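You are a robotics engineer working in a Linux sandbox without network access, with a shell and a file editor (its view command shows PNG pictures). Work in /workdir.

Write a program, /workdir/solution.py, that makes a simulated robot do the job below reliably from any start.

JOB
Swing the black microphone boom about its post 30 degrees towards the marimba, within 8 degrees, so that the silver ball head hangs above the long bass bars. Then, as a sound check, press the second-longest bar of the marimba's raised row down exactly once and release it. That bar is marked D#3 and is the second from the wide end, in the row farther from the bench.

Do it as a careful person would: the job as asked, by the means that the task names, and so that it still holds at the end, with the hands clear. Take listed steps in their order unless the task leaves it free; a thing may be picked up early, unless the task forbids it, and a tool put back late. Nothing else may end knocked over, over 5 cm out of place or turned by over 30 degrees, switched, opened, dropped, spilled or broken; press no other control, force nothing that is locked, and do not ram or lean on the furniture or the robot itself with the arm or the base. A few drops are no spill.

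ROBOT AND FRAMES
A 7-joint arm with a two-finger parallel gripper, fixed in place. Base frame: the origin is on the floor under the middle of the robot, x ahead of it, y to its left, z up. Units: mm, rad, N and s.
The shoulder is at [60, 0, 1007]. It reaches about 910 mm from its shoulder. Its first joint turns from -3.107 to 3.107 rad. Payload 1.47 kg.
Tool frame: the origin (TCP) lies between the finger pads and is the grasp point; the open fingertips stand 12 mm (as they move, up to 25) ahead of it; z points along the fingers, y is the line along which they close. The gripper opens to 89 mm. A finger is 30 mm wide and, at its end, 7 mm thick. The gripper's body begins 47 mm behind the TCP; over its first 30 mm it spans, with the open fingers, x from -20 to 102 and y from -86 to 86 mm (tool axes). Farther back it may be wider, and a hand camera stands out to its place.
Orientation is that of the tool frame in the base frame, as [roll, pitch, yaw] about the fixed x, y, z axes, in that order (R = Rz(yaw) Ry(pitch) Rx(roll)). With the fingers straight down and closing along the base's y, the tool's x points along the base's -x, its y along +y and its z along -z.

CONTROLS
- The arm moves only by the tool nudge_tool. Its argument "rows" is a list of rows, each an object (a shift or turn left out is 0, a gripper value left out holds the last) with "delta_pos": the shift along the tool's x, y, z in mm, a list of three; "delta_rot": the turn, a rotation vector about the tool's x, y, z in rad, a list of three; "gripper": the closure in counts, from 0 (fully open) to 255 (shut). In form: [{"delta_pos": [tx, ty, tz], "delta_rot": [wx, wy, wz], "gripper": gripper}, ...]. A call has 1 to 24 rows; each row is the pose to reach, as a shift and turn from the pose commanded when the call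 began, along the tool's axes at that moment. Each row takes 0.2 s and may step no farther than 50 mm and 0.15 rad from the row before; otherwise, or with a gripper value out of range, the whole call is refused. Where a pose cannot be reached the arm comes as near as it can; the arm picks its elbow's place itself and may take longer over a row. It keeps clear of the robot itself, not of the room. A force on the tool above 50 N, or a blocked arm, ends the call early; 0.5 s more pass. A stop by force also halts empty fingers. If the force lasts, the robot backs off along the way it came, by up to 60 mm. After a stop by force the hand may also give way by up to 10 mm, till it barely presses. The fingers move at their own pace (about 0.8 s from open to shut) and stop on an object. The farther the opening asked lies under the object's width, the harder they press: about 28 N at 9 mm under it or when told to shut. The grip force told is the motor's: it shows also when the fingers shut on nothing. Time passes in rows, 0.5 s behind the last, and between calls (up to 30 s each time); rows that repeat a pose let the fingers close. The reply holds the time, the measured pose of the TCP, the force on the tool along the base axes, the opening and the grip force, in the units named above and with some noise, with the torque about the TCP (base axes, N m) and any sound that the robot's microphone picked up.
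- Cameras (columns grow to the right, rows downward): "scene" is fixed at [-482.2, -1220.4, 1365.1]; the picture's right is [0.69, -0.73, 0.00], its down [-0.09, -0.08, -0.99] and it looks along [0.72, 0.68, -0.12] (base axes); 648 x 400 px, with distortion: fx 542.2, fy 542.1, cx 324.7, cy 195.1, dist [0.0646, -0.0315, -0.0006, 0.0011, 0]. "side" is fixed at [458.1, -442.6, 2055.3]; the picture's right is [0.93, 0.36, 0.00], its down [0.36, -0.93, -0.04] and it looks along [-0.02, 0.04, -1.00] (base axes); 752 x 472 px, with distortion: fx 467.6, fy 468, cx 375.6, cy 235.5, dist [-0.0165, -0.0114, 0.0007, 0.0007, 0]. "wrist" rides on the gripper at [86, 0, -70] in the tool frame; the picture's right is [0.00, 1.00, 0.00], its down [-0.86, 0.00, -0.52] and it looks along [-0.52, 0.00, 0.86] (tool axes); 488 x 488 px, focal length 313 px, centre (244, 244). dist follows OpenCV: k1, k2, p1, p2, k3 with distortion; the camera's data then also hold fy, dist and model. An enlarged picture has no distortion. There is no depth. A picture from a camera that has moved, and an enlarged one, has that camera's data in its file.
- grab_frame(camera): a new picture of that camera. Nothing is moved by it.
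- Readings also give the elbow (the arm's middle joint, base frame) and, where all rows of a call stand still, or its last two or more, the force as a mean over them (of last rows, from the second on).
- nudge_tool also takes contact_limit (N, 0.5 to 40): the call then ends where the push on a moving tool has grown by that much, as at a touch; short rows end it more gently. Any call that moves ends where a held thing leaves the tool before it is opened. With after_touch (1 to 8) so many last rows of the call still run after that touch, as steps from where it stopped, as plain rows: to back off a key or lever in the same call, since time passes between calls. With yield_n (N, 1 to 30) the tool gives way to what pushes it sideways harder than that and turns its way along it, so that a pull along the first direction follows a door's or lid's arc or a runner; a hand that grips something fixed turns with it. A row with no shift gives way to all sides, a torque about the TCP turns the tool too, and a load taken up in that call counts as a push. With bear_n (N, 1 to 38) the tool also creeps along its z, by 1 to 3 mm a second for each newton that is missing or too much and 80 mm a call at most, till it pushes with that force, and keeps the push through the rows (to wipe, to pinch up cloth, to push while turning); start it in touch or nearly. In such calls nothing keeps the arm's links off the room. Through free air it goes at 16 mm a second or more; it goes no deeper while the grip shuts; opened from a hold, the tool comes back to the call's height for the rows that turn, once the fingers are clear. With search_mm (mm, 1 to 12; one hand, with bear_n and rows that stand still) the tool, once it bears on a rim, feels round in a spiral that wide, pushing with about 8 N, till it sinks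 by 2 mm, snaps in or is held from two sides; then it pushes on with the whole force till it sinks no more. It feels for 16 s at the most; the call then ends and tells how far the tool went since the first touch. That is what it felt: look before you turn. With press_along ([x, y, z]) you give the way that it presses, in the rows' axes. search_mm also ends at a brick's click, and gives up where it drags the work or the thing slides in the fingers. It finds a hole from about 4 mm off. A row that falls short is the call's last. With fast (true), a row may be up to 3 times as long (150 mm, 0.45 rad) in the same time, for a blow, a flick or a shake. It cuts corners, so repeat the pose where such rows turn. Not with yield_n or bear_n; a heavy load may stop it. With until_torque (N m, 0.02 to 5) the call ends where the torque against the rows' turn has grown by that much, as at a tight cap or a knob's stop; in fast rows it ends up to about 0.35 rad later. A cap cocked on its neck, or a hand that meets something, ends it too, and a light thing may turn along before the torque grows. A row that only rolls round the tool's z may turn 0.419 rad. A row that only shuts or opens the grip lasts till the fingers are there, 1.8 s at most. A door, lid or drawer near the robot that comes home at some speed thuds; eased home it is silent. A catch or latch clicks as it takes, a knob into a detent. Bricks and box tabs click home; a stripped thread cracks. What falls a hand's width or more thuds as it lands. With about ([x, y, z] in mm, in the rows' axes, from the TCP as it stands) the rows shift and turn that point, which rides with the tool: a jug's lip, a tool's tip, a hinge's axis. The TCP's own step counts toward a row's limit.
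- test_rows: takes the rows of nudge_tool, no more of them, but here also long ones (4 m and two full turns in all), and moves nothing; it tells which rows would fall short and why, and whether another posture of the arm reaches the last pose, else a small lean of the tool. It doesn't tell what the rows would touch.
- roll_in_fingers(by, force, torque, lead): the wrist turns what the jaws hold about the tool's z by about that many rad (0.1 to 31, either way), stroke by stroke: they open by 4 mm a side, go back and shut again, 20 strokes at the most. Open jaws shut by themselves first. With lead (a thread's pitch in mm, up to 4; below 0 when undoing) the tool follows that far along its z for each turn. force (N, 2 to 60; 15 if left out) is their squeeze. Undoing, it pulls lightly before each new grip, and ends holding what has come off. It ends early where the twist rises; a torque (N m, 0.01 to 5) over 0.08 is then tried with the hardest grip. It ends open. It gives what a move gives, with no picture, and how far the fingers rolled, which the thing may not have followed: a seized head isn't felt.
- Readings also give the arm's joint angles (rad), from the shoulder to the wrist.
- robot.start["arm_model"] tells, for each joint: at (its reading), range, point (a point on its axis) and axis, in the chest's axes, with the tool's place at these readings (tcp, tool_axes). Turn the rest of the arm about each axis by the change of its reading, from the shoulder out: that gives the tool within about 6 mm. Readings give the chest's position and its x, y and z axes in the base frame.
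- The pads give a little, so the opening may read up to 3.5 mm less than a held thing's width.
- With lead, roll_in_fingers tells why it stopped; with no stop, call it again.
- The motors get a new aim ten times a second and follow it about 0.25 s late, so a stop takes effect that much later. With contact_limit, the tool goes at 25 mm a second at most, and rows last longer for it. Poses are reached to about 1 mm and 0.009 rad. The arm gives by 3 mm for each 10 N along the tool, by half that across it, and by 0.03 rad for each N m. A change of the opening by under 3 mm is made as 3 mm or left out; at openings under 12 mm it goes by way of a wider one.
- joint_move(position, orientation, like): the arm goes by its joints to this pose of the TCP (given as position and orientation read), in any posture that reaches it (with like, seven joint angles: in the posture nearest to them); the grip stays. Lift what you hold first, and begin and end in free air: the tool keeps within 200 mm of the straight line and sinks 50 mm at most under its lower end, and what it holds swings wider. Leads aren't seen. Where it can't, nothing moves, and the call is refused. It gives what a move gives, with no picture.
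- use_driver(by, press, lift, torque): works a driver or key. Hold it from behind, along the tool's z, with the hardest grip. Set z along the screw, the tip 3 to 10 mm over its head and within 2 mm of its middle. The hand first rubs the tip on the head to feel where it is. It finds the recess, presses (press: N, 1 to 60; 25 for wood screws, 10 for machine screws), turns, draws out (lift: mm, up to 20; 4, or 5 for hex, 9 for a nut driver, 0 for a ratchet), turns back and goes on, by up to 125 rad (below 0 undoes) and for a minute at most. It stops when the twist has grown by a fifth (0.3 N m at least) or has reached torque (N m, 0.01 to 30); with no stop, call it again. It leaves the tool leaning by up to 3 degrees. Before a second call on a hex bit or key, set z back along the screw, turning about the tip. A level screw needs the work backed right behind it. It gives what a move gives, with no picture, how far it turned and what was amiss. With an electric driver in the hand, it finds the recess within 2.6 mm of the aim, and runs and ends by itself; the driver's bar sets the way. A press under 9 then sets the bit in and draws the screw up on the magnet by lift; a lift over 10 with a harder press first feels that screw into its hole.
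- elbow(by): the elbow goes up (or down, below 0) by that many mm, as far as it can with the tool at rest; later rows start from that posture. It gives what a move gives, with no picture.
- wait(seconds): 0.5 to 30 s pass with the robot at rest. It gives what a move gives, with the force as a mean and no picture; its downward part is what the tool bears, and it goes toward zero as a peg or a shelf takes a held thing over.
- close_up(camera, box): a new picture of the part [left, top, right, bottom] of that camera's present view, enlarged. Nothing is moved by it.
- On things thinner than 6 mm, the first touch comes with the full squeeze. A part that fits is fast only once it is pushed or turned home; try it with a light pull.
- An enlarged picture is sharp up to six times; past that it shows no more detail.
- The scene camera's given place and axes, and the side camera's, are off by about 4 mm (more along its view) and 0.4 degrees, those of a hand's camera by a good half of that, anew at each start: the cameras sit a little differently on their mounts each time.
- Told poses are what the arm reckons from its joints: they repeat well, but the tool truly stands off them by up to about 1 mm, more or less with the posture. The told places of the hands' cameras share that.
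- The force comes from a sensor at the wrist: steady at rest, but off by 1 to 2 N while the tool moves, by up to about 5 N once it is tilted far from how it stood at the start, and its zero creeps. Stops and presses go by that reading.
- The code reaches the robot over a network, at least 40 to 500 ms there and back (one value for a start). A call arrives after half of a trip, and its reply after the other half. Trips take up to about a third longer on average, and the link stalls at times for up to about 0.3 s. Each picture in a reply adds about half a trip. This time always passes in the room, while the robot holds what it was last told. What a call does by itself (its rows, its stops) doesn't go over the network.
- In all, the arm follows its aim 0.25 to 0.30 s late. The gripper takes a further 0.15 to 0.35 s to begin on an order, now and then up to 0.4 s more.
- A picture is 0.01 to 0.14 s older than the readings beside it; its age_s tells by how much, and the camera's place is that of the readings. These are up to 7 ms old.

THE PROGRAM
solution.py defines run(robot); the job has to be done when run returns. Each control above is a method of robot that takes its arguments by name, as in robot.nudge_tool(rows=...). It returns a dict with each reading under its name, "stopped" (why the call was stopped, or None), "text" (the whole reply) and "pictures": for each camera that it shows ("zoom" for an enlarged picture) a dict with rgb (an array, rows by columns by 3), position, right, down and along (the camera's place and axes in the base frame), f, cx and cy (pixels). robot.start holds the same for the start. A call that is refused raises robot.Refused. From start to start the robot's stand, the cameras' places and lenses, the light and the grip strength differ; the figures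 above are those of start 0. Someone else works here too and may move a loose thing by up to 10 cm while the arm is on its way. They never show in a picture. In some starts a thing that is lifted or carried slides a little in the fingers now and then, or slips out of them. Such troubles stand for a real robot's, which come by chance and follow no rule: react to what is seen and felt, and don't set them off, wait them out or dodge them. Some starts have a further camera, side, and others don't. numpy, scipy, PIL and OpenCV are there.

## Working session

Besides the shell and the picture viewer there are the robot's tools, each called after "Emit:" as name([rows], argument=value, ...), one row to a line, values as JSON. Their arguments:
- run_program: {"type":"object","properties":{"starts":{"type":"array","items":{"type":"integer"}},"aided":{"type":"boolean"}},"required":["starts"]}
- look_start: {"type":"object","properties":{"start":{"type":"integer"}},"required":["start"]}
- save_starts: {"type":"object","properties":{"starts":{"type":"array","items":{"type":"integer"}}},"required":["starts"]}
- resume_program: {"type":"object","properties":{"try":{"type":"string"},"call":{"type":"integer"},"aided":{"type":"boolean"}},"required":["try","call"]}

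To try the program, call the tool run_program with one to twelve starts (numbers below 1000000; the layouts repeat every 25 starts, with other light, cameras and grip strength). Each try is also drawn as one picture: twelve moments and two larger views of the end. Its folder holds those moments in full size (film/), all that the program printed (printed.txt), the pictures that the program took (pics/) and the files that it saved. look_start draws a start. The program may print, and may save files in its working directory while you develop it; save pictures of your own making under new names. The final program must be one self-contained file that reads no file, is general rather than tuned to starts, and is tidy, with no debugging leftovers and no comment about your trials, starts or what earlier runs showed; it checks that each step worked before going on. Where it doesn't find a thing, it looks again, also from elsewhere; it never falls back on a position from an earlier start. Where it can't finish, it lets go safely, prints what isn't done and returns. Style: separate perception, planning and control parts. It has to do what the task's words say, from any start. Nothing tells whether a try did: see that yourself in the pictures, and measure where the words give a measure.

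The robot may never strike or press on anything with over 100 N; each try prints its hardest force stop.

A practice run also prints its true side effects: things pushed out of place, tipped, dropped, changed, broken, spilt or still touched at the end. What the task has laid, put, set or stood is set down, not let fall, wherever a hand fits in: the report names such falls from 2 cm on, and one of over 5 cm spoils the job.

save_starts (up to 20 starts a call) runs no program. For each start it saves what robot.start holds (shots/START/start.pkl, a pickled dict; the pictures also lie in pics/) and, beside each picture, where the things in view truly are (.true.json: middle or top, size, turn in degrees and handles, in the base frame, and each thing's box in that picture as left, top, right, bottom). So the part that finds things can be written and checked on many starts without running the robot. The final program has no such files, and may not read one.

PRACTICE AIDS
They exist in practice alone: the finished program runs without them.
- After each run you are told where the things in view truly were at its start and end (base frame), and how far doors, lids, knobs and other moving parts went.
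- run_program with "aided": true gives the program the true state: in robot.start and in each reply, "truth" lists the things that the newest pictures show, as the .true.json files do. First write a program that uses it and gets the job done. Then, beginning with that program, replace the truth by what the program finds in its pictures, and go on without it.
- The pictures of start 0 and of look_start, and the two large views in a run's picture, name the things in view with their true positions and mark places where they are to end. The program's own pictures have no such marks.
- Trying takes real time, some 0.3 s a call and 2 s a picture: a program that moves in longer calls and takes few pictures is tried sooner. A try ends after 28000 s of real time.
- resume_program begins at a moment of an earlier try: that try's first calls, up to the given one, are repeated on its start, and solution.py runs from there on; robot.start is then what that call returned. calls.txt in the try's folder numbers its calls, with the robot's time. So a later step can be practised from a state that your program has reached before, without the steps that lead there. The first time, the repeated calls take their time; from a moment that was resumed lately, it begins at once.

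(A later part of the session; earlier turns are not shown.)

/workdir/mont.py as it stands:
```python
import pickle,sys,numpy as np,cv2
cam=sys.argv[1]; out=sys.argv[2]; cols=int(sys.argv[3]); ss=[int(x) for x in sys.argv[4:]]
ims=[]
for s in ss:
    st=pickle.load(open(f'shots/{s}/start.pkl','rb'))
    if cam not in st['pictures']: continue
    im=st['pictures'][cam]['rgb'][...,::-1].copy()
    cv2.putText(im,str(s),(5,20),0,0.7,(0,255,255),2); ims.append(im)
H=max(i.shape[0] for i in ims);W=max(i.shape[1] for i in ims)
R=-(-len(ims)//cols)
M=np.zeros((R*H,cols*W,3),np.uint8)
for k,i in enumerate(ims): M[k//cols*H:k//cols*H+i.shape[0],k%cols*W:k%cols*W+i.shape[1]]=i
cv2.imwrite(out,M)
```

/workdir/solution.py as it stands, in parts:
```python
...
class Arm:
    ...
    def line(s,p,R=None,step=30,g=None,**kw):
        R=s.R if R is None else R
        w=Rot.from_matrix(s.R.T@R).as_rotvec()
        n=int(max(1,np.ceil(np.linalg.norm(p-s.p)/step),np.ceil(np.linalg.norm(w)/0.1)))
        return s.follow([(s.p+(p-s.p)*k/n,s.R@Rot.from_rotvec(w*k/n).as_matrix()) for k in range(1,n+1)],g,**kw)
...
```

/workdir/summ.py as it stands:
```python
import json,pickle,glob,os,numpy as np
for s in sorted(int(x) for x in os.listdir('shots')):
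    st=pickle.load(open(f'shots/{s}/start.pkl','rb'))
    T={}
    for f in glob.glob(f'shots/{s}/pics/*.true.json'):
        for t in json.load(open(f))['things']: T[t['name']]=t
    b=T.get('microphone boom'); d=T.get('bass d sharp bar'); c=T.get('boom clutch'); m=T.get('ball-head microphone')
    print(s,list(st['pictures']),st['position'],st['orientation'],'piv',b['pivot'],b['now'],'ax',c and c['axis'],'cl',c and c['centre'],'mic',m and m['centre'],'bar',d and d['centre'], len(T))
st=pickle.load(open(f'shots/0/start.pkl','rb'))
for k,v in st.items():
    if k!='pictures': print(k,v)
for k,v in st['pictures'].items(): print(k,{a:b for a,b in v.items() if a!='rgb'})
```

View /workdir/view/a.png

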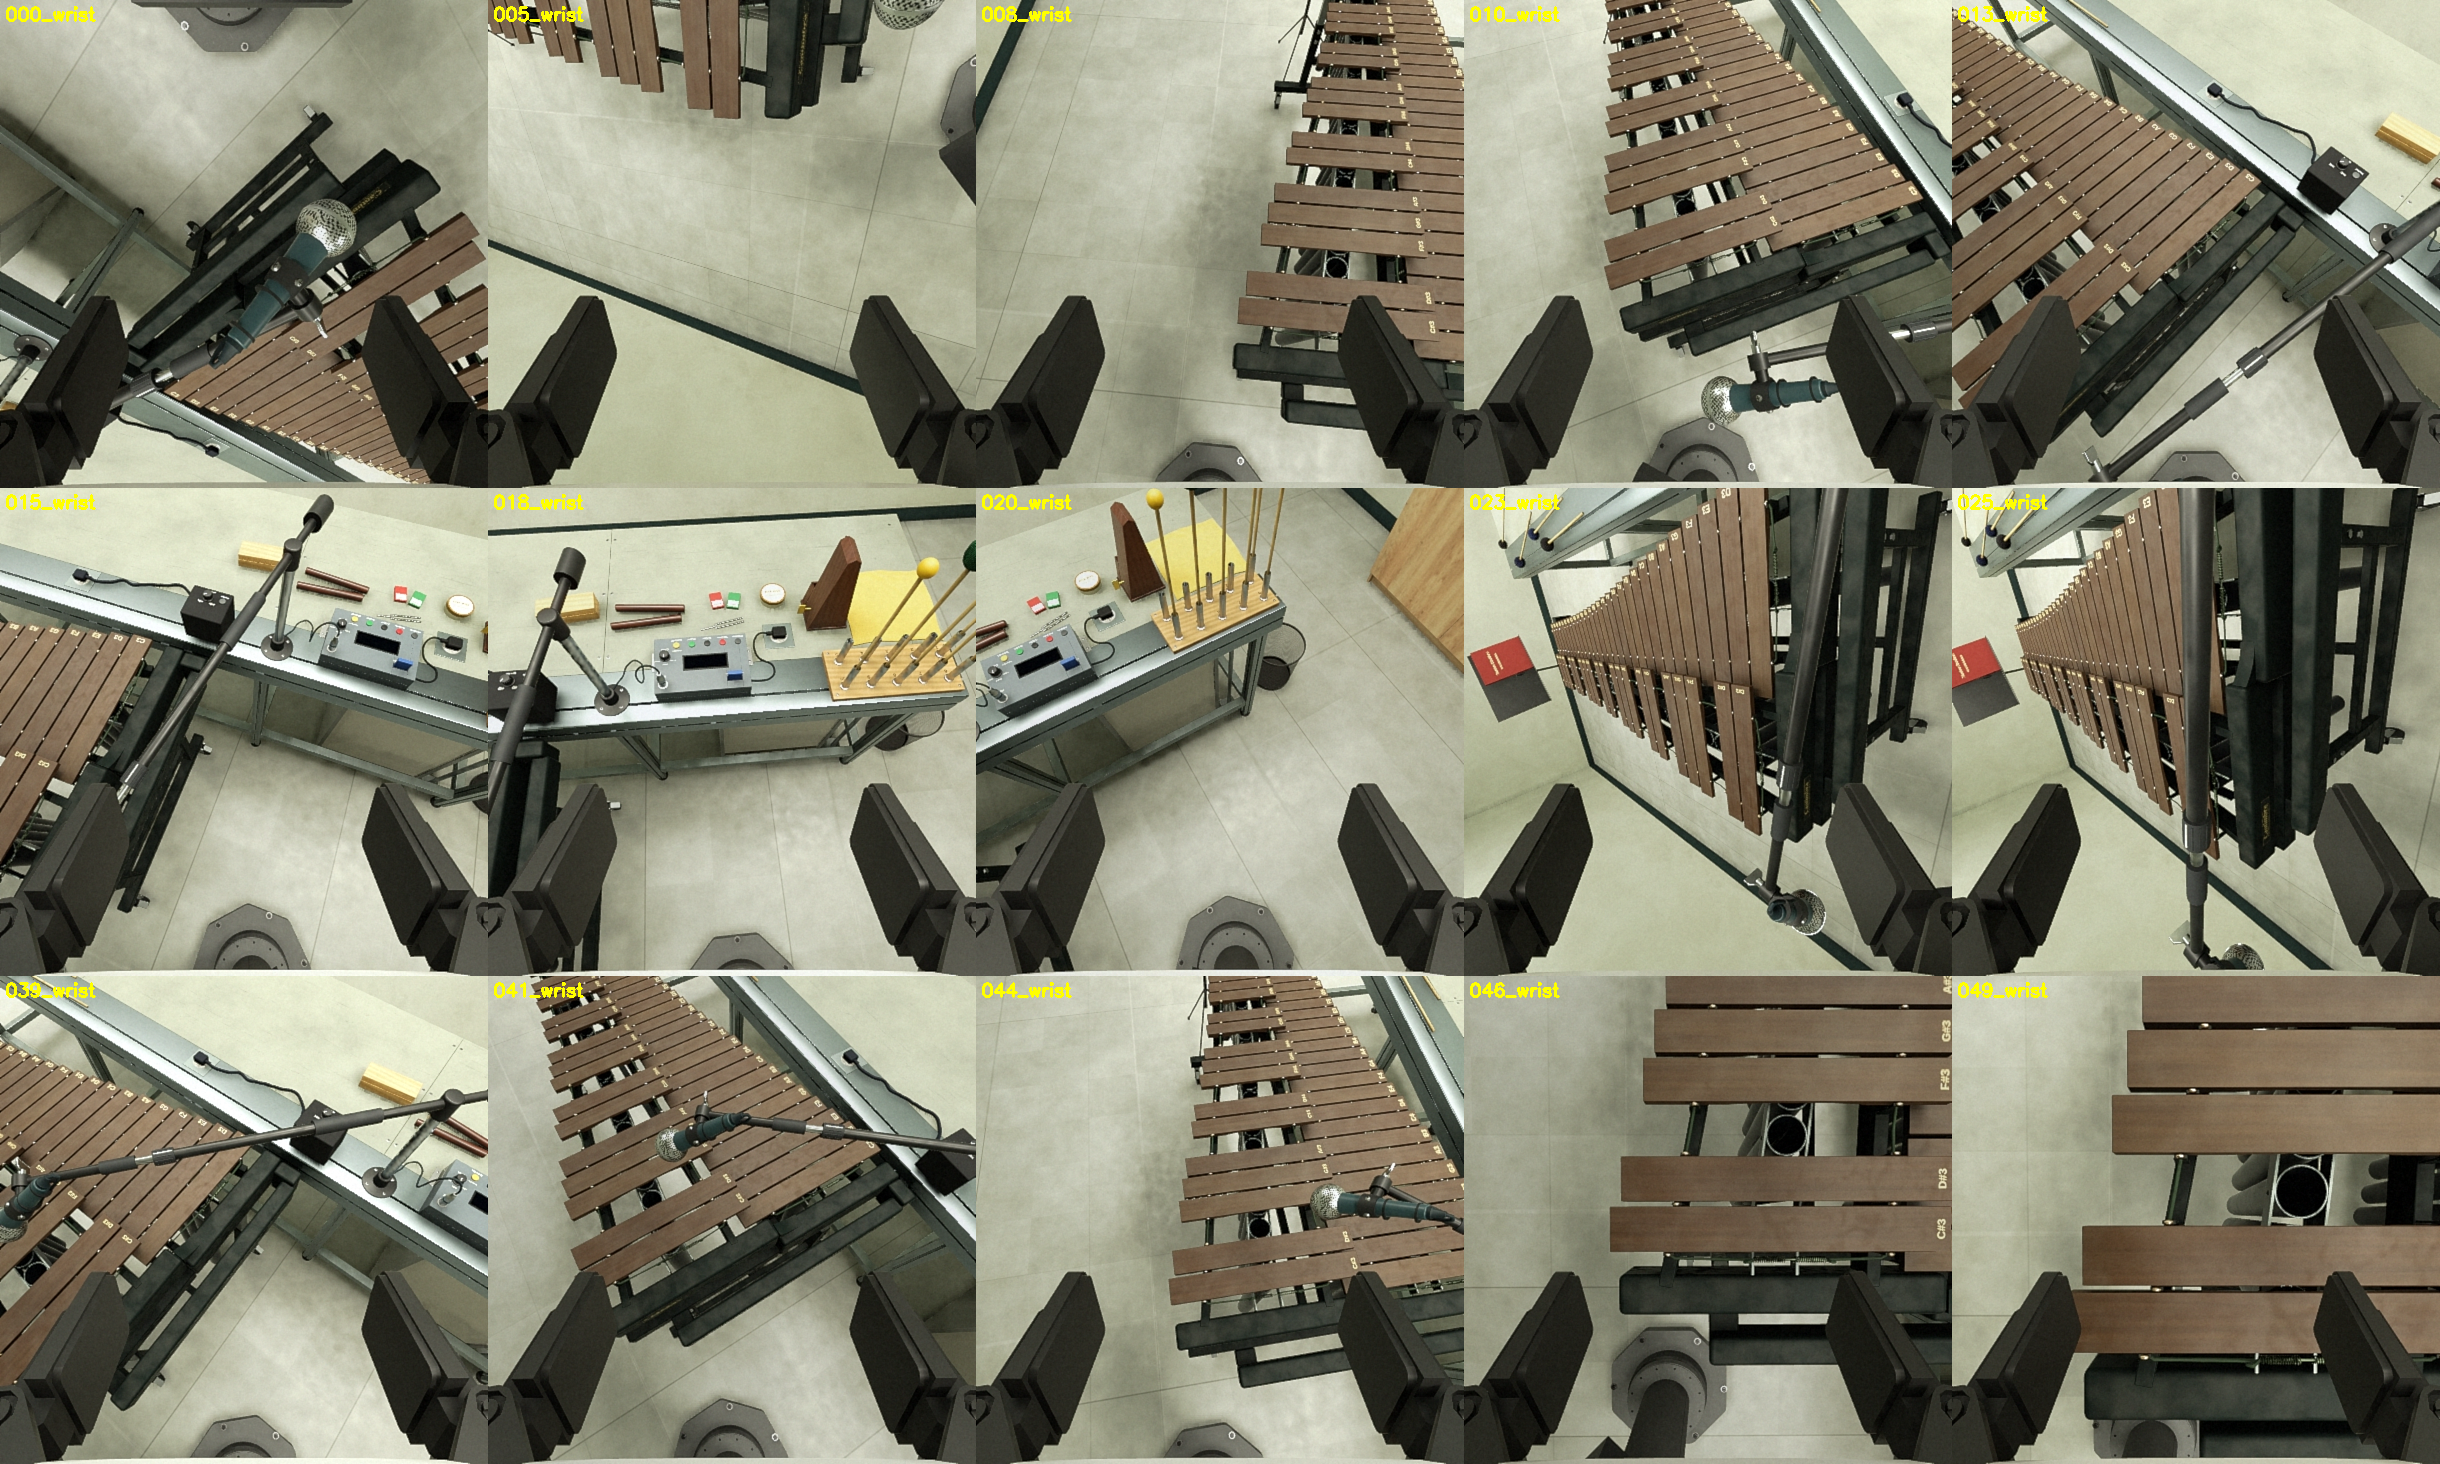

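```bash
cd /workdir; head -12 runs/005_start10/printed.txt | sed -E 's/ F .* q / q /' | cut -c1-170; echo; head -8 runs/005_start4/printed.txt | sed -E 's/ F .* q / q /' | cut -c1-170; cat runs/005_start10/pics/005_wrist.json; ls runs/005_start10
```

```text
t 1.2 p [ 317.2   45.4 1334.4] err [ 0.  -0.4 -0.2] q [-1.59 -0.61  0.64  1.08  0.59  2.48  2.59] el [93.9, 132.0, 1271.9] None []
polar [   0.17  261.18 1334.4    -0.      0.      3.32] [   1.31  400.   1440.      0.     -0.91    0.  ]
t 6.1 p [ 299.5  233.2 1390.5] err [-0.06  0.11  0.52] q [-0.85 -0.65  0.49  1.21  0.88  2.1   1.  ] el [-13.1, 121.0, 1268.9] None []
t 7.2 p [ 299.4  233.5 1390.4] err [ 135.87 -152.87  -49.6 ] q [-0.85 -0.65  0.49  1.21  0.88  2.1   1.  ] el [-13.1, 121.0, 1268.9] None []
polar [   0.77  334.42 1390.4    -0.     -0.48    1.57] [   0.87  520.   1440.     -0.     -0.91   -0.  ]
t 11.4 p [ 394.6  398.2 1440. ] err [ 0.35 -0.14  0.  ] q [-0.85 -0.5   0.96  1.16  0.91  1.4  -0.4 ] el [18.0, 114.2, 1279.1] None []
polar [   0.87  520.12 1440.      0.01   -0.9    -0.  ] [   0.44  400.   1440.     -0.     -0.91    0.  ]
t 14.3 p [ 421.3  168.7 1438.9] err [-1.22 -0.35 -1.1 ] q [-0.78 -0.68  0.44  1.49  0.85  1.46 -0.49] el [-29.0, 120.0, 1264.1] None []
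polar [   0.44  398.74 1438.9     0.     -0.91    0.  ] [   0.    520.   1440.      0.     -0.91    0.  ]
t 17.9 p [ 580.2    1.  1439.5] err [ 0.2  1.  -0.5] q [-1.26 -0.28  0.91  1.21  0.46  1.21 -0.22] el [84.1, 60.0, 1297.0] None []
polar [   0.   520.2 1439.5   -0.    -0.9    0. ] [  -0.44  400.   1440.      0.     -0.91   -0.  ]
t 20.6 p [ 421.1 -169.1 1440. ] err [-1.42 -0.05  0.  ] q [-1.27 -0.59  0.35  1.51  0.56  1.31 -0.34] el [41.8, 121.0, 1277.9] None []

t 1.1 p [ 295.4  121.3 1334.9] err [-0.9 -0.4  0. ] q [ 1.27 -0.32 -0.46  1.14 -0.19  2.28 -2.44] el [68.0, -52.9, 1299.9] None []
polar [   0.48  264.81 1334.9     0.     -0.     -2.67] [   1.31  400.   1440.      0.     -0.91    0.  ]
t 5.8 p [ 178.5  376.4 1434.1] err [ 1.64  0.59 -0.9 ] q [ 1.03 -0.49  0.11  1.49  0.15  1.29 -0.22] el [7.1, -76.1, 1290.1] None []
t 6.7 p [ 162.6  386.1 1440.1] err [-0.93 -0.27  0.1 ] q [ 1.01 -0.52  0.14  1.53  0.19  1.22 -0.11] el [1.1, -80.0, 1288.1] None []
polar [   1.31  399.5  1440.1    -0.01   -0.91    0.01] [   0.87  520.   1440.     -0.     -0.91   -0.  ]
t 9.8 p [ 393.3  400.5 1441.2] err [-0.95  2.16  1.2 ] q [ 0.79 -0.14  0.07  1.23  0.02  1.14 -0.02] el [64.9, 9.8, 1304.1] None []
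polar [   0.88  521.05 1441.2     0.     -0.91   -0.  ] [   0.44  400.   1440.     -0.     -0.91    0.  ]
t 12.1 p [ 423.3  168.8 1439. ] err [ 0.78 -0.25 -1.  ] q [ 0.61 -0.5  -0.09  1.52 -0.11  1.22  0.07] el [-15.0, -58.9, 1289.0] None []
{"position": [335.5, 148.8, 1453.2], "right": [-0.6379, -0.6168, -0.461], "down": [-0.7664, 0.45, 0.4585], "along": [-0.0754, 0.6458, -0.7597], "f": 312.8, "cx": 244.0, "cy": 244.0, "age_s": 0.072}calls.txt
film
film.png
pics
printed.txt
solution.py
truth.json
```

```bash
cd /workdir; cat > data.py <<'E'
import json,glob,cv2,numpy as np,os
def load(f):
    d=json.load(open(f[:-4]+'.json')); d['rgb']=cv2.imread(f)[...,::-1].copy(); d['name']=f
    for k in ('position','right','down','along'): d[k]=np.array(d[k],float)
    return d
def wrist(run): return [load(f) for f in sorted(glob.glob(run+'/pics/*_wrist.png'))]
def proj(c,P):
    d=P-c['position']; z=d@c['along']
    return np.stack([c['cx']+c['f']*(d@c['right'])/z,c['cy']+c['f']*(d@c['down'])/z],-1)
E
python3 - <<'E'
from data import *
out=[]
for run,idx,dth in [('runs/005_start10',[4,5,6,9,10,11],[0,0,0,0,-30,-30]),('runs/005_start2',[1,2,3,10],[0,0,0,-30])]:
    T=json.load(open(run+'/truth.json')); piv=np.array(T['microphone boom']['pivot']); d=np.array(T['boom clutch']['centre'])-piv; th0=np.arctan2(d[1],d[0])
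    V=wrist(run)
    for i,dt in zip(idx,dth):
        c=V[i]; th=th0+np.radians(dt); d=np.array([np.cos(th),np.sin(th),0]); n=np.cross(d,piv-c['position']); n/=np.linalg.norm(n)
        S,L=np.meshgrid(np.arange(-180,820,.5),np.arange(-35,35,.5))
        uv=proj(c,piv+S[...,None]*d+L[...,None]*n).astype(np.float32)-0.5
        im=cv2.remap(c['rgb'][...,::-1],uv[...,0],uv[...,1],cv2.INTER_CUBIC)
        im=(255*(im/255.)**0.7).astype(np.uint8)
        for s in range(-150,820,50):
            x=int((s+180)*2); cv2.line(im,(x,0),(x,10),(0,255,255)); cv2.putText(im,str(s),(x+2,12),0,0.4,(0,255,255))
        for l in (-20,-10,0,10,20): im[int((l+35)*2),::20]=(0,0,255)
        out.append(im)
cv2.imwrite('view/a.png',np.vstack(out))
E
```

```text
(no output)
```

View /workdir/view/a.png

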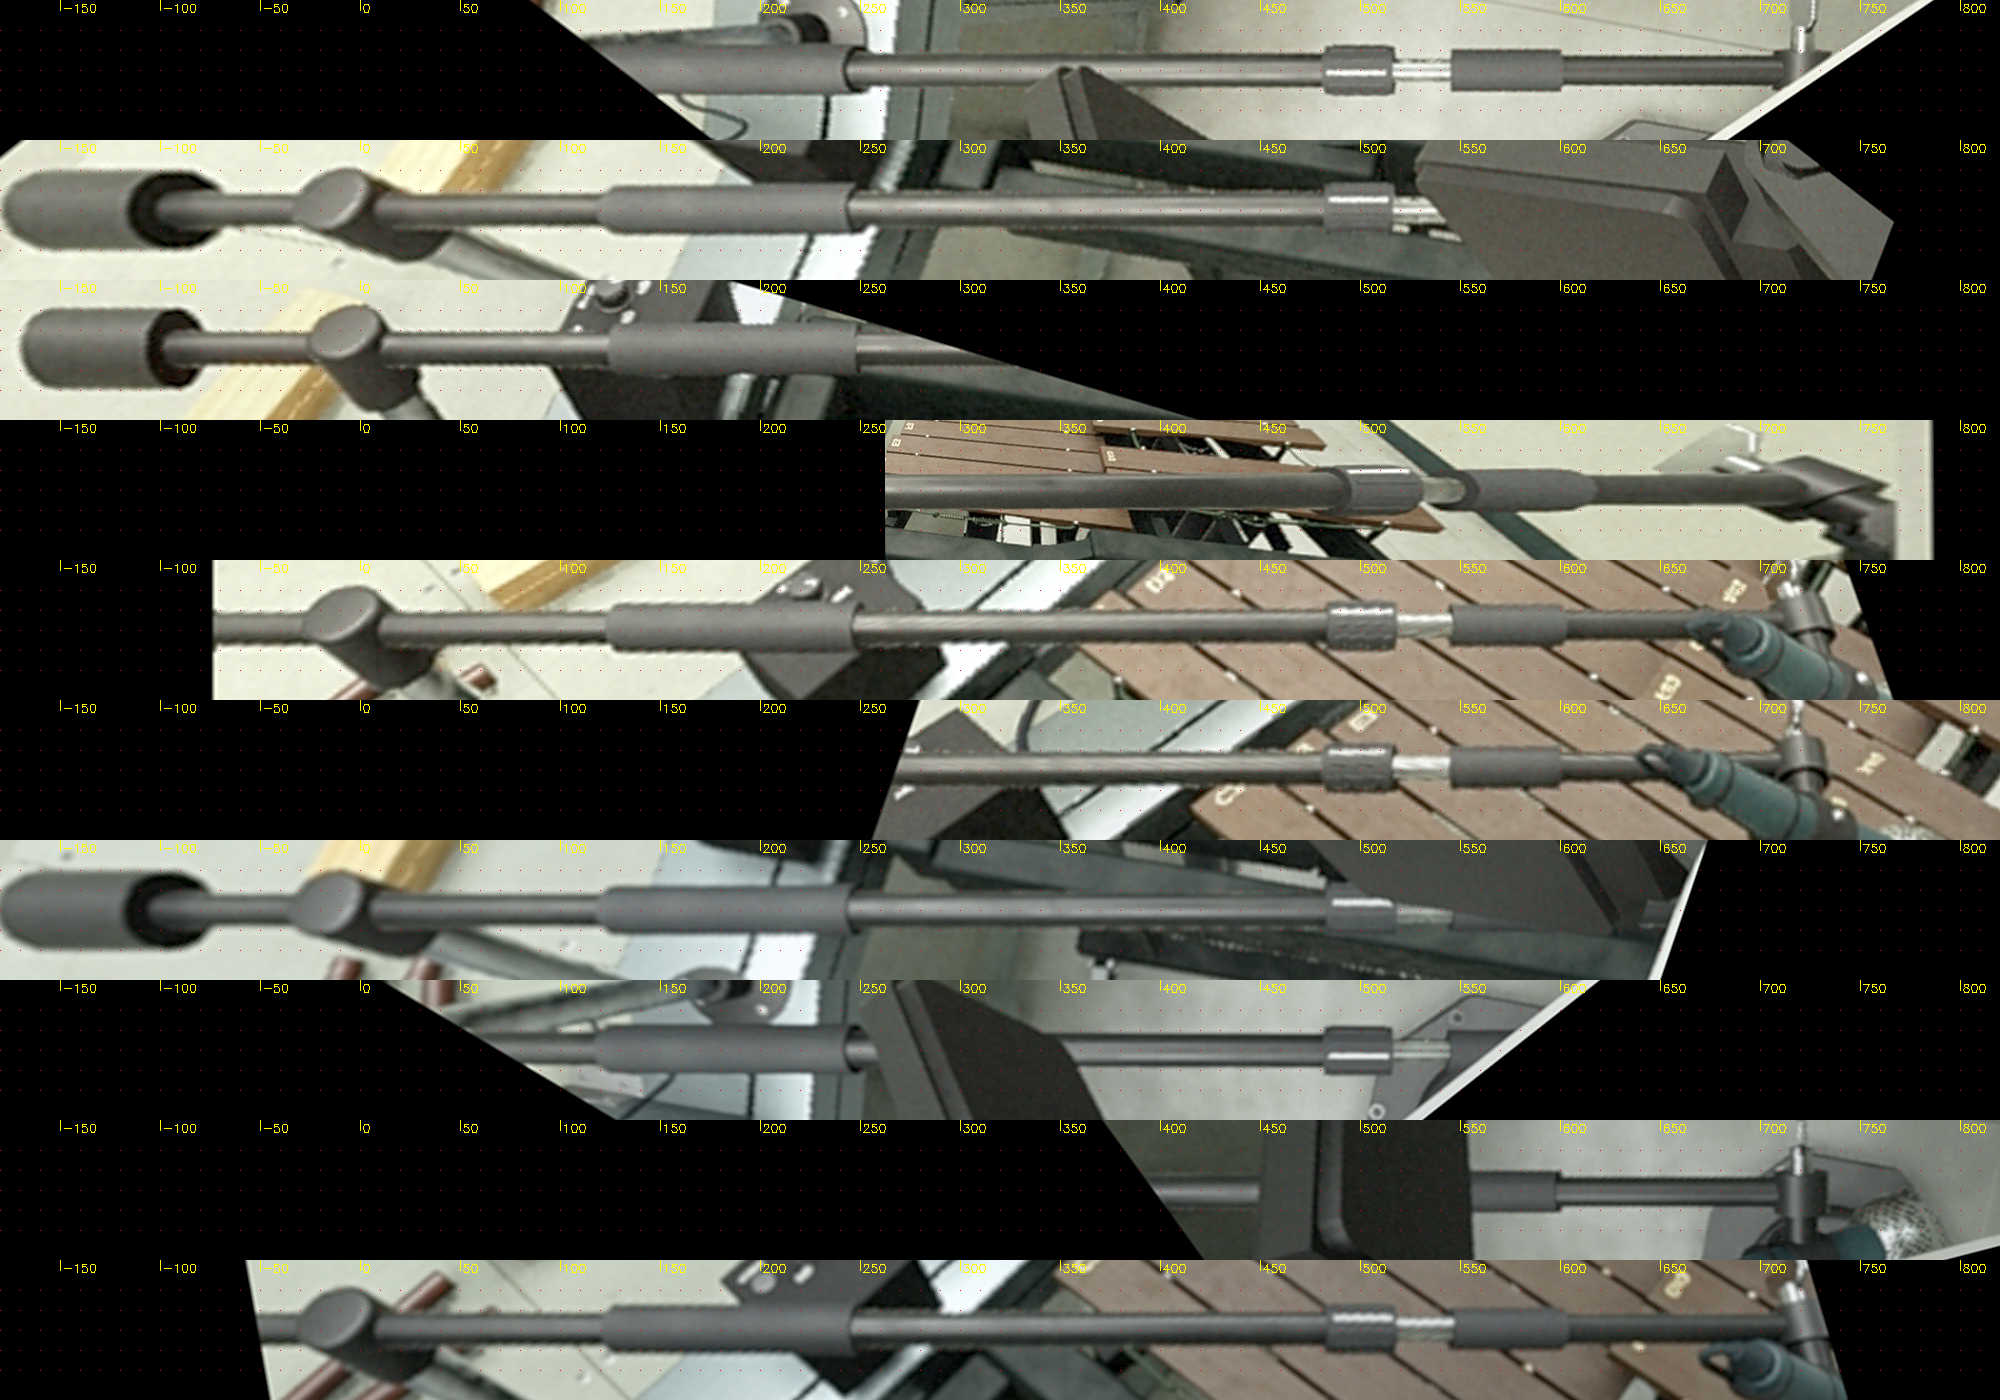

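Emit:
save_starts(starts=[100,101,102,103,104,105,106,107,108,109,110,111,112,113,114,115,116,117,118,119])

```text
shots/100: start.pkl, pics/000_scene.true.json, pics/000_wrist.true.json, pics/000_side.true.json
shots/101: start.pkl, pics/000_scene.true.json, pics/000_wrist.true.json, pics/000_side.true.json
shots/102: start.pkl, pics/000_scene.true.json, pics/000_wrist.true.json, pics/000_side.true.json
shots/103: start.pkl, pics/000_scene.true.json, pics/000_wrist.true.json, pics/000_side.true.json
shots/104: start.pkl, pics/000_scene.true.json, pics/000_wrist.true.json, pics/000_side.true.json
shots/105: start.pkl, pics/000_scene.true.json, pics/000_wrist.true.json, pics/000_side.true.json
shots/106: start.pkl, pics/000_scene.true.json, pics/000_wrist.true.json, pics/000_side.true.json
shots/107: start.pkl, pics/000_scene.true.json, pics/000_wrist.true.json, pics/000_side.true.json
shots/108: start.pkl, pics/000_scene.true.json, pics/000_wrist.true.json, pics/000_side.true.json
shots/109: start.pkl, pics/000_scene.true.json, pics/000_wrist.true.json, pics/000_side.true.json
shots/110: start.pkl, pics/000_scene.true.json, pics/000_wrist.true.json, pics/000_side.true.json
shots/111: start.pkl, pics/000_scene.true.json, pics/000_wrist.true.json, pics/000_side.true.json
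shots/112: start.pkl, pics/000_scene.true.json, pics/000_wrist.true.json, pics/000_side.true.json
shots/113: start.pkl, pics/000_scene.true.json, pics/000_wrist.true.json, pics/000_side.true.json
shots/114: start.pkl, pics/000_scene.true.json, pics/000_wrist.true.json, pics/000_side.true.json
shots/115: start.pkl, pics/000_scene.true.json, pics/000_wrist.true.json, pics/000_side.true.json
shots/116: start.pkl, pics/000_scene.true.json, pics/000_wrist.true.json, pics/000_side.true.json
shots/117: start.pkl, pics/000_scene.true.json, pics/000_wrist.true.json, pics/000_side.true.json
shots/118: start.pkl, pics/000_scene.true.json, pics/000_wrist.true.json, pics/000_side.true.json
shots/119: start.pkl, pics/000_scene.true.json, pics/000_wrist.true.json, pics/000_side.true.json
```

Emit:
save_starts(starts=[220,221,222,223,224,225,226,227,228,229,230,231,232,233,234,235,236,237,238,239])

```text
shots/220: start.pkl, pics/000_scene.true.json, pics/000_wrist.true.json, pics/000_side.true.json
shots/221: start.pkl, pics/000_scene.true.json, pics/000_wrist.true.json, pics/000_side.true.json
shots/222: start.pkl, pics/000_scene.true.json, pics/000_wrist.true.json, pics/000_side.true.json
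shots/223: start.pkl, pics/000_scene.true.json, pics/000_wrist.true.json, pics/000_side.true.json
shots/224: start.pkl, pics/000_scene.true.json, pics/000_wrist.true.json, pics/000_side.true.json
shots/225: start.pkl, pics/000_scene.true.json, pics/000_wrist.true.json, pics/000_side.true.json
shots/226: start.pkl, pics/000_scene.true.json, pics/000_wrist.true.json, pics/000_side.true.json
shots/227: start.pkl, pics/000_scene.true.json, pics/000_wrist.true.json, pics/000_side.true.json
shots/228: start.pkl, pics/000_scene.true.json, pics/000_wrist.true.json, pics/000_side.true.json
shots/229: start.pkl, pics/000_scene.true.json, pics/000_wrist.true.json, pics/000_side.true.json
shots/230: start.pkl, pics/000_scene.true.json, pics/000_wrist.true.json, pics/000_side.true.json
shots/231: start.pkl, pics/000_scene.true.json, pics/000_wrist.true.json, pics/000_side.true.json
shots/232: start.pkl, pics/000_scene.true.json, pics/000_wrist.true.json, pics/000_side.true.json
shots/233: start.pkl, pics/000_scene.true.json, pics/000_wrist.true.json, pics/000_side.true.json
shots/234: start.pkl, pics/000_scene.true.json, pics/000_wrist.true.json, pics/000_side.true.json
shots/235: start.pkl, pics/000_scene.true.json, pics/000_wrist.true.json, pics/000_side.true.json
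shots/236: start.pkl, pics/000_scene.true.json, pics/000_wrist.true.json, pics/000_side.true.json
shots/237: start.pkl, pics/000_scene.true.json, pics/000_wrist.true.json, pics/000_side.true.json
shots/238: start.pkl, pics/000_scene.true.json, pics/000_wrist.true.json, pics/000_side.true.json
shots/239: start.pkl, pics/000_scene.true.json, pics/000_wrist.true.json, pics/000_side.true.json
```

```bash
cd /workdir; python3 summ.py | grep -E '^[12][0-9][0-9] ' | sed -E "s/\] \[[-0-9., ]*\] piv/] piv/; s/ax.*bar/bar/" ; python3 mont.py wrist view/a.png 10 $(seq 100 119) $(seq 220 239) $(seq 12 21); python3 -c "
import cv2; a=cv2.imread('view/a.png'); cv2.imwrite('view/a.png',cv2.resize(a,None,fx=0.42,fy=0.42,interpolation=cv2.INTER_AREA))"
```

```text
100 ['scene', 'wrist', 'side'] [316.9, -49.7, 1284.9] piv [270.0, -850.0, 1116.0] 25.0 bar [725.0, -146.0, 862.0] 6
101 ['scene', 'wrist', 'side'] [320.9, -1.2, 1285.7] piv [863.0, -481.0, 1116.0] 25.0 bar [687.0, 339.0, 862.0] 6
102 ['scene', 'wrist', 'side'] [274.9, -163.3, 1284.6] piv [220.0, -850.0, 1116.0] 25.0 bar [675.0, -146.0, 862.0] 6
103 ['scene', 'wrist', 'side'] [246.2, -265.5, 1284.3] piv [270.0, -850.0, 1116.0] 25.0 bar [725.0, -146.0, 862.0] 6
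104 ['scene', 'wrist', 'side'] [194.9, -254.4, 1285.2] piv [863.0, -481.0, 1116.0] 25.0 bar [687.0, 339.0, 862.0] 2
105 ['scene', 'wrist', 'side'] [59.8, -314.6, 1285.0] piv [220.0, -850.0, 1116.0] 25.0 bar [675.0, -146.0, 862.0] 6
106 ['scene', 'wrist', 'side'] [276.3, -161.7, 1313.6] piv [320.0, -900.0, 1116.0] 25.0 bar [775.0, -196.0, 862.0] 6
107 ['scene', 'wrist', 'side'] [305.3, 97.0, 1285.0] piv [863.0, -481.0, 1116.0] 25.0 bar [687.0, 339.0, 862.0] 6
108 ['scene', 'wrist', 'side'] [9.2, -320.6, 1317.2] piv [270.0, -900.0, 1116.0] 25.0 bar [725.0, -196.0, 862.0] 5
109 ['scene', 'wrist', 'side'] [55.5, -315.6, 1285.4] piv [270.0, -850.0, 1116.0] 25.0 bar [725.0, -146.0, 862.0] 6
110 ['scene', 'wrist', 'side'] [308.2, 86.2, 1285.0] piv [863.0, -481.0, 1116.0] 25.0 bar [687.0, 339.0, 862.0] 6
111 ['scene', 'wrist', 'side'] [-25.9, -319.0, 1285.3] piv [220.0, -850.0, 1116.0] 25.0 bar [675.0, -146.0, 862.0] 5
112 ['scene', 'wrist', 'side'] [140.4, -288.0, 1285.0] piv [320.0, -900.0, 1116.0] 25.0 bar [775.0, -196.0, 862.0] 6
113 ['scene', 'wrist', 'side'] [314.8, -58.6, 1285.1] piv [863.0, -481.0, 1116.0] 25.0 bar [687.0, 339.0, 862.0] 6
114 ['scene', 'wrist', 'side'] [-13.7, -320.1, 1285.1] piv [220.0, -850.0, 1116.0] 25.0 bar [675.0, -146.0, 862.0] 5
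115 ['scene', 'wrist', 'side'] [223.7, -228.9, 1323.6] piv [320.0, -900.0, 1116.0] 25.0 bar [775.0, -196.0, 862.0] 6
116 ['scene', 'wrist', 'side'] [295.5, -123.9, 1285.1] piv [863.0, -481.0, 1116.0] 25.0 bar [687.0, 339.0, 862.0] 6
117 ['scene', 'wrist', 'side'] [261.4, -185.2, 1284.9] piv [270.0, -900.0, 1116.0] 25.0 bar [725.0, -196.0, 862.0] 6
118 ['scene', 'wrist', 'side'] [158.3, -277.9, 1285.4] piv [270.0, -850.0, 1116.0] 25.0 bar [725.0, -146.0, 862.0] 6
119 ['scene', 'wrist', 'side'] [318.4, 38.9, 1284.9] piv [863.0, -481.0, 1116.0] 25.0 bar [687.0, 339.0, 862.0] 6
220 ['scene', 'wrist', 'side'] [310.8, -78.2, 1312.5] piv [270.0, -900.0, 1116.0] 25.0 bar [725.0, -196.0, 862.0] 6
221 ['scene', 'wrist', 'side'] [283.1, -149.7, 1285.1] piv [863.0, -481.0, 1116.0] 25.0 bar [687.0, 339.0, 862.0] 6
222 ['scene', 'wrist', 'side'] [190.4, -258.0, 1285.0] piv [270.0, -900.0, 1116.0] 25.0 bar [725.0, -196.0, 862.0] 6
223 ['scene', 'wrist', 'side'] [317.9, 40.3, 1284.9] piv [863.0, -481.0, 1116.0] 25.0 bar [687.0, 339.0, 862.0] 6
224 ['scene', 'wrist', 'side'] [302.8, -104.7, 1320.3] piv [270.0, -900.0, 1116.0] 25.0 bar [725.0, -196.0, 862.0] 6
225 ['scene', 'wrist', 'side'] [177.2, -266.9, 1284.8] piv [270.0, -850.0, 1116.0] 25.0 bar [725.0, -146.0, 862.0] 6
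226 ['scene', 'wrist', 'side'] [320.4, 12.3, 1285.1] piv [863.0, -481.0, 1116.0] 25.0 bar [687.0, 339.0, 862.0] 6
227 ['scene', 'wrist', 'side'] [302.7, -104.9, 1329.6] piv [220.0, -850.0, 1116.0] 25.0 bar [675.0, -146.0, 862.0] 6
228 ['scene', 'wrist', 'side'] [229.8, -222.9, 1285.4] piv [270.0, -850.0, 1116.0] 25.0 bar [725.0, -146.0, 862.0] 6
229 ['scene', 'wrist', 'side'] [273.0, 166.8, 1323.7] piv [863.0, -481.0, 1116.0] 25.0 bar [687.0, 339.0, 862.0] 6
230 ['scene', 'wrist', 'side'] [308.9, -180.4, 1284.9] piv [220.0, -850.0, 1116.0] 25.0 bar [675.0, -146.0, 862.0] 6
231 ['scene', 'wrist', 'side'] [218.0, -234.5, 1318.6] piv [320.0, -900.0, 1116.0] 25.0 bar [775.0, -196.0, 862.0] 6
232 ['scene', 'wrist', 'side'] [320.5, -5.6, 1285.2] piv [863.0, -481.0, 1116.0] 25.0 bar [687.0, 339.0, 862.0] 6
233 ['scene', 'wrist', 'side'] [15.6, -320.0, 1284.7] piv [270.0, -900.0, 1116.0] 25.0 bar [725.0, -196.0, 862.0] 5
234 ['scene', 'wrist', 'side'] [302.9, -104.7, 1285.5] piv [270.0, -850.0, 1116.0] 25.0 bar [725.0, -146.0, 862.0] 6
235 ['scene', 'wrist', 'side'] [290.3, -214.4, 1284.9] piv [863.0, -481.0, 1116.0] 25.0 bar [687.0, 339.0, 862.0] 6
236 ['scene', 'wrist', 'side'] [-42.5, -317.2, 1308.0] piv [220.0, -850.0, 1116.0] 25.0 bar [675.0, -146.0, 862.0] 4
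237 ['scene', 'wrist', 'side'] [165.6, -274.9, 1285.0] piv [320.0, -900.0, 1116.0] 25.0 bar [775.0, -196.0, 862.0] 6
238 ['scene', 'wrist', 'side'] [316.5, 51.7, 1284.6] piv [863.0, -481.0, 1116.0] 25.0 bar [687.0, 339.0, 862.0] 6
239 ['scene', 'wrist', 'side'] [197.9, -251.4, 1285.4] piv [220.0, -850.0, 1116.0] 25.0 bar [675.0, -146.0, 862.0] 6
```

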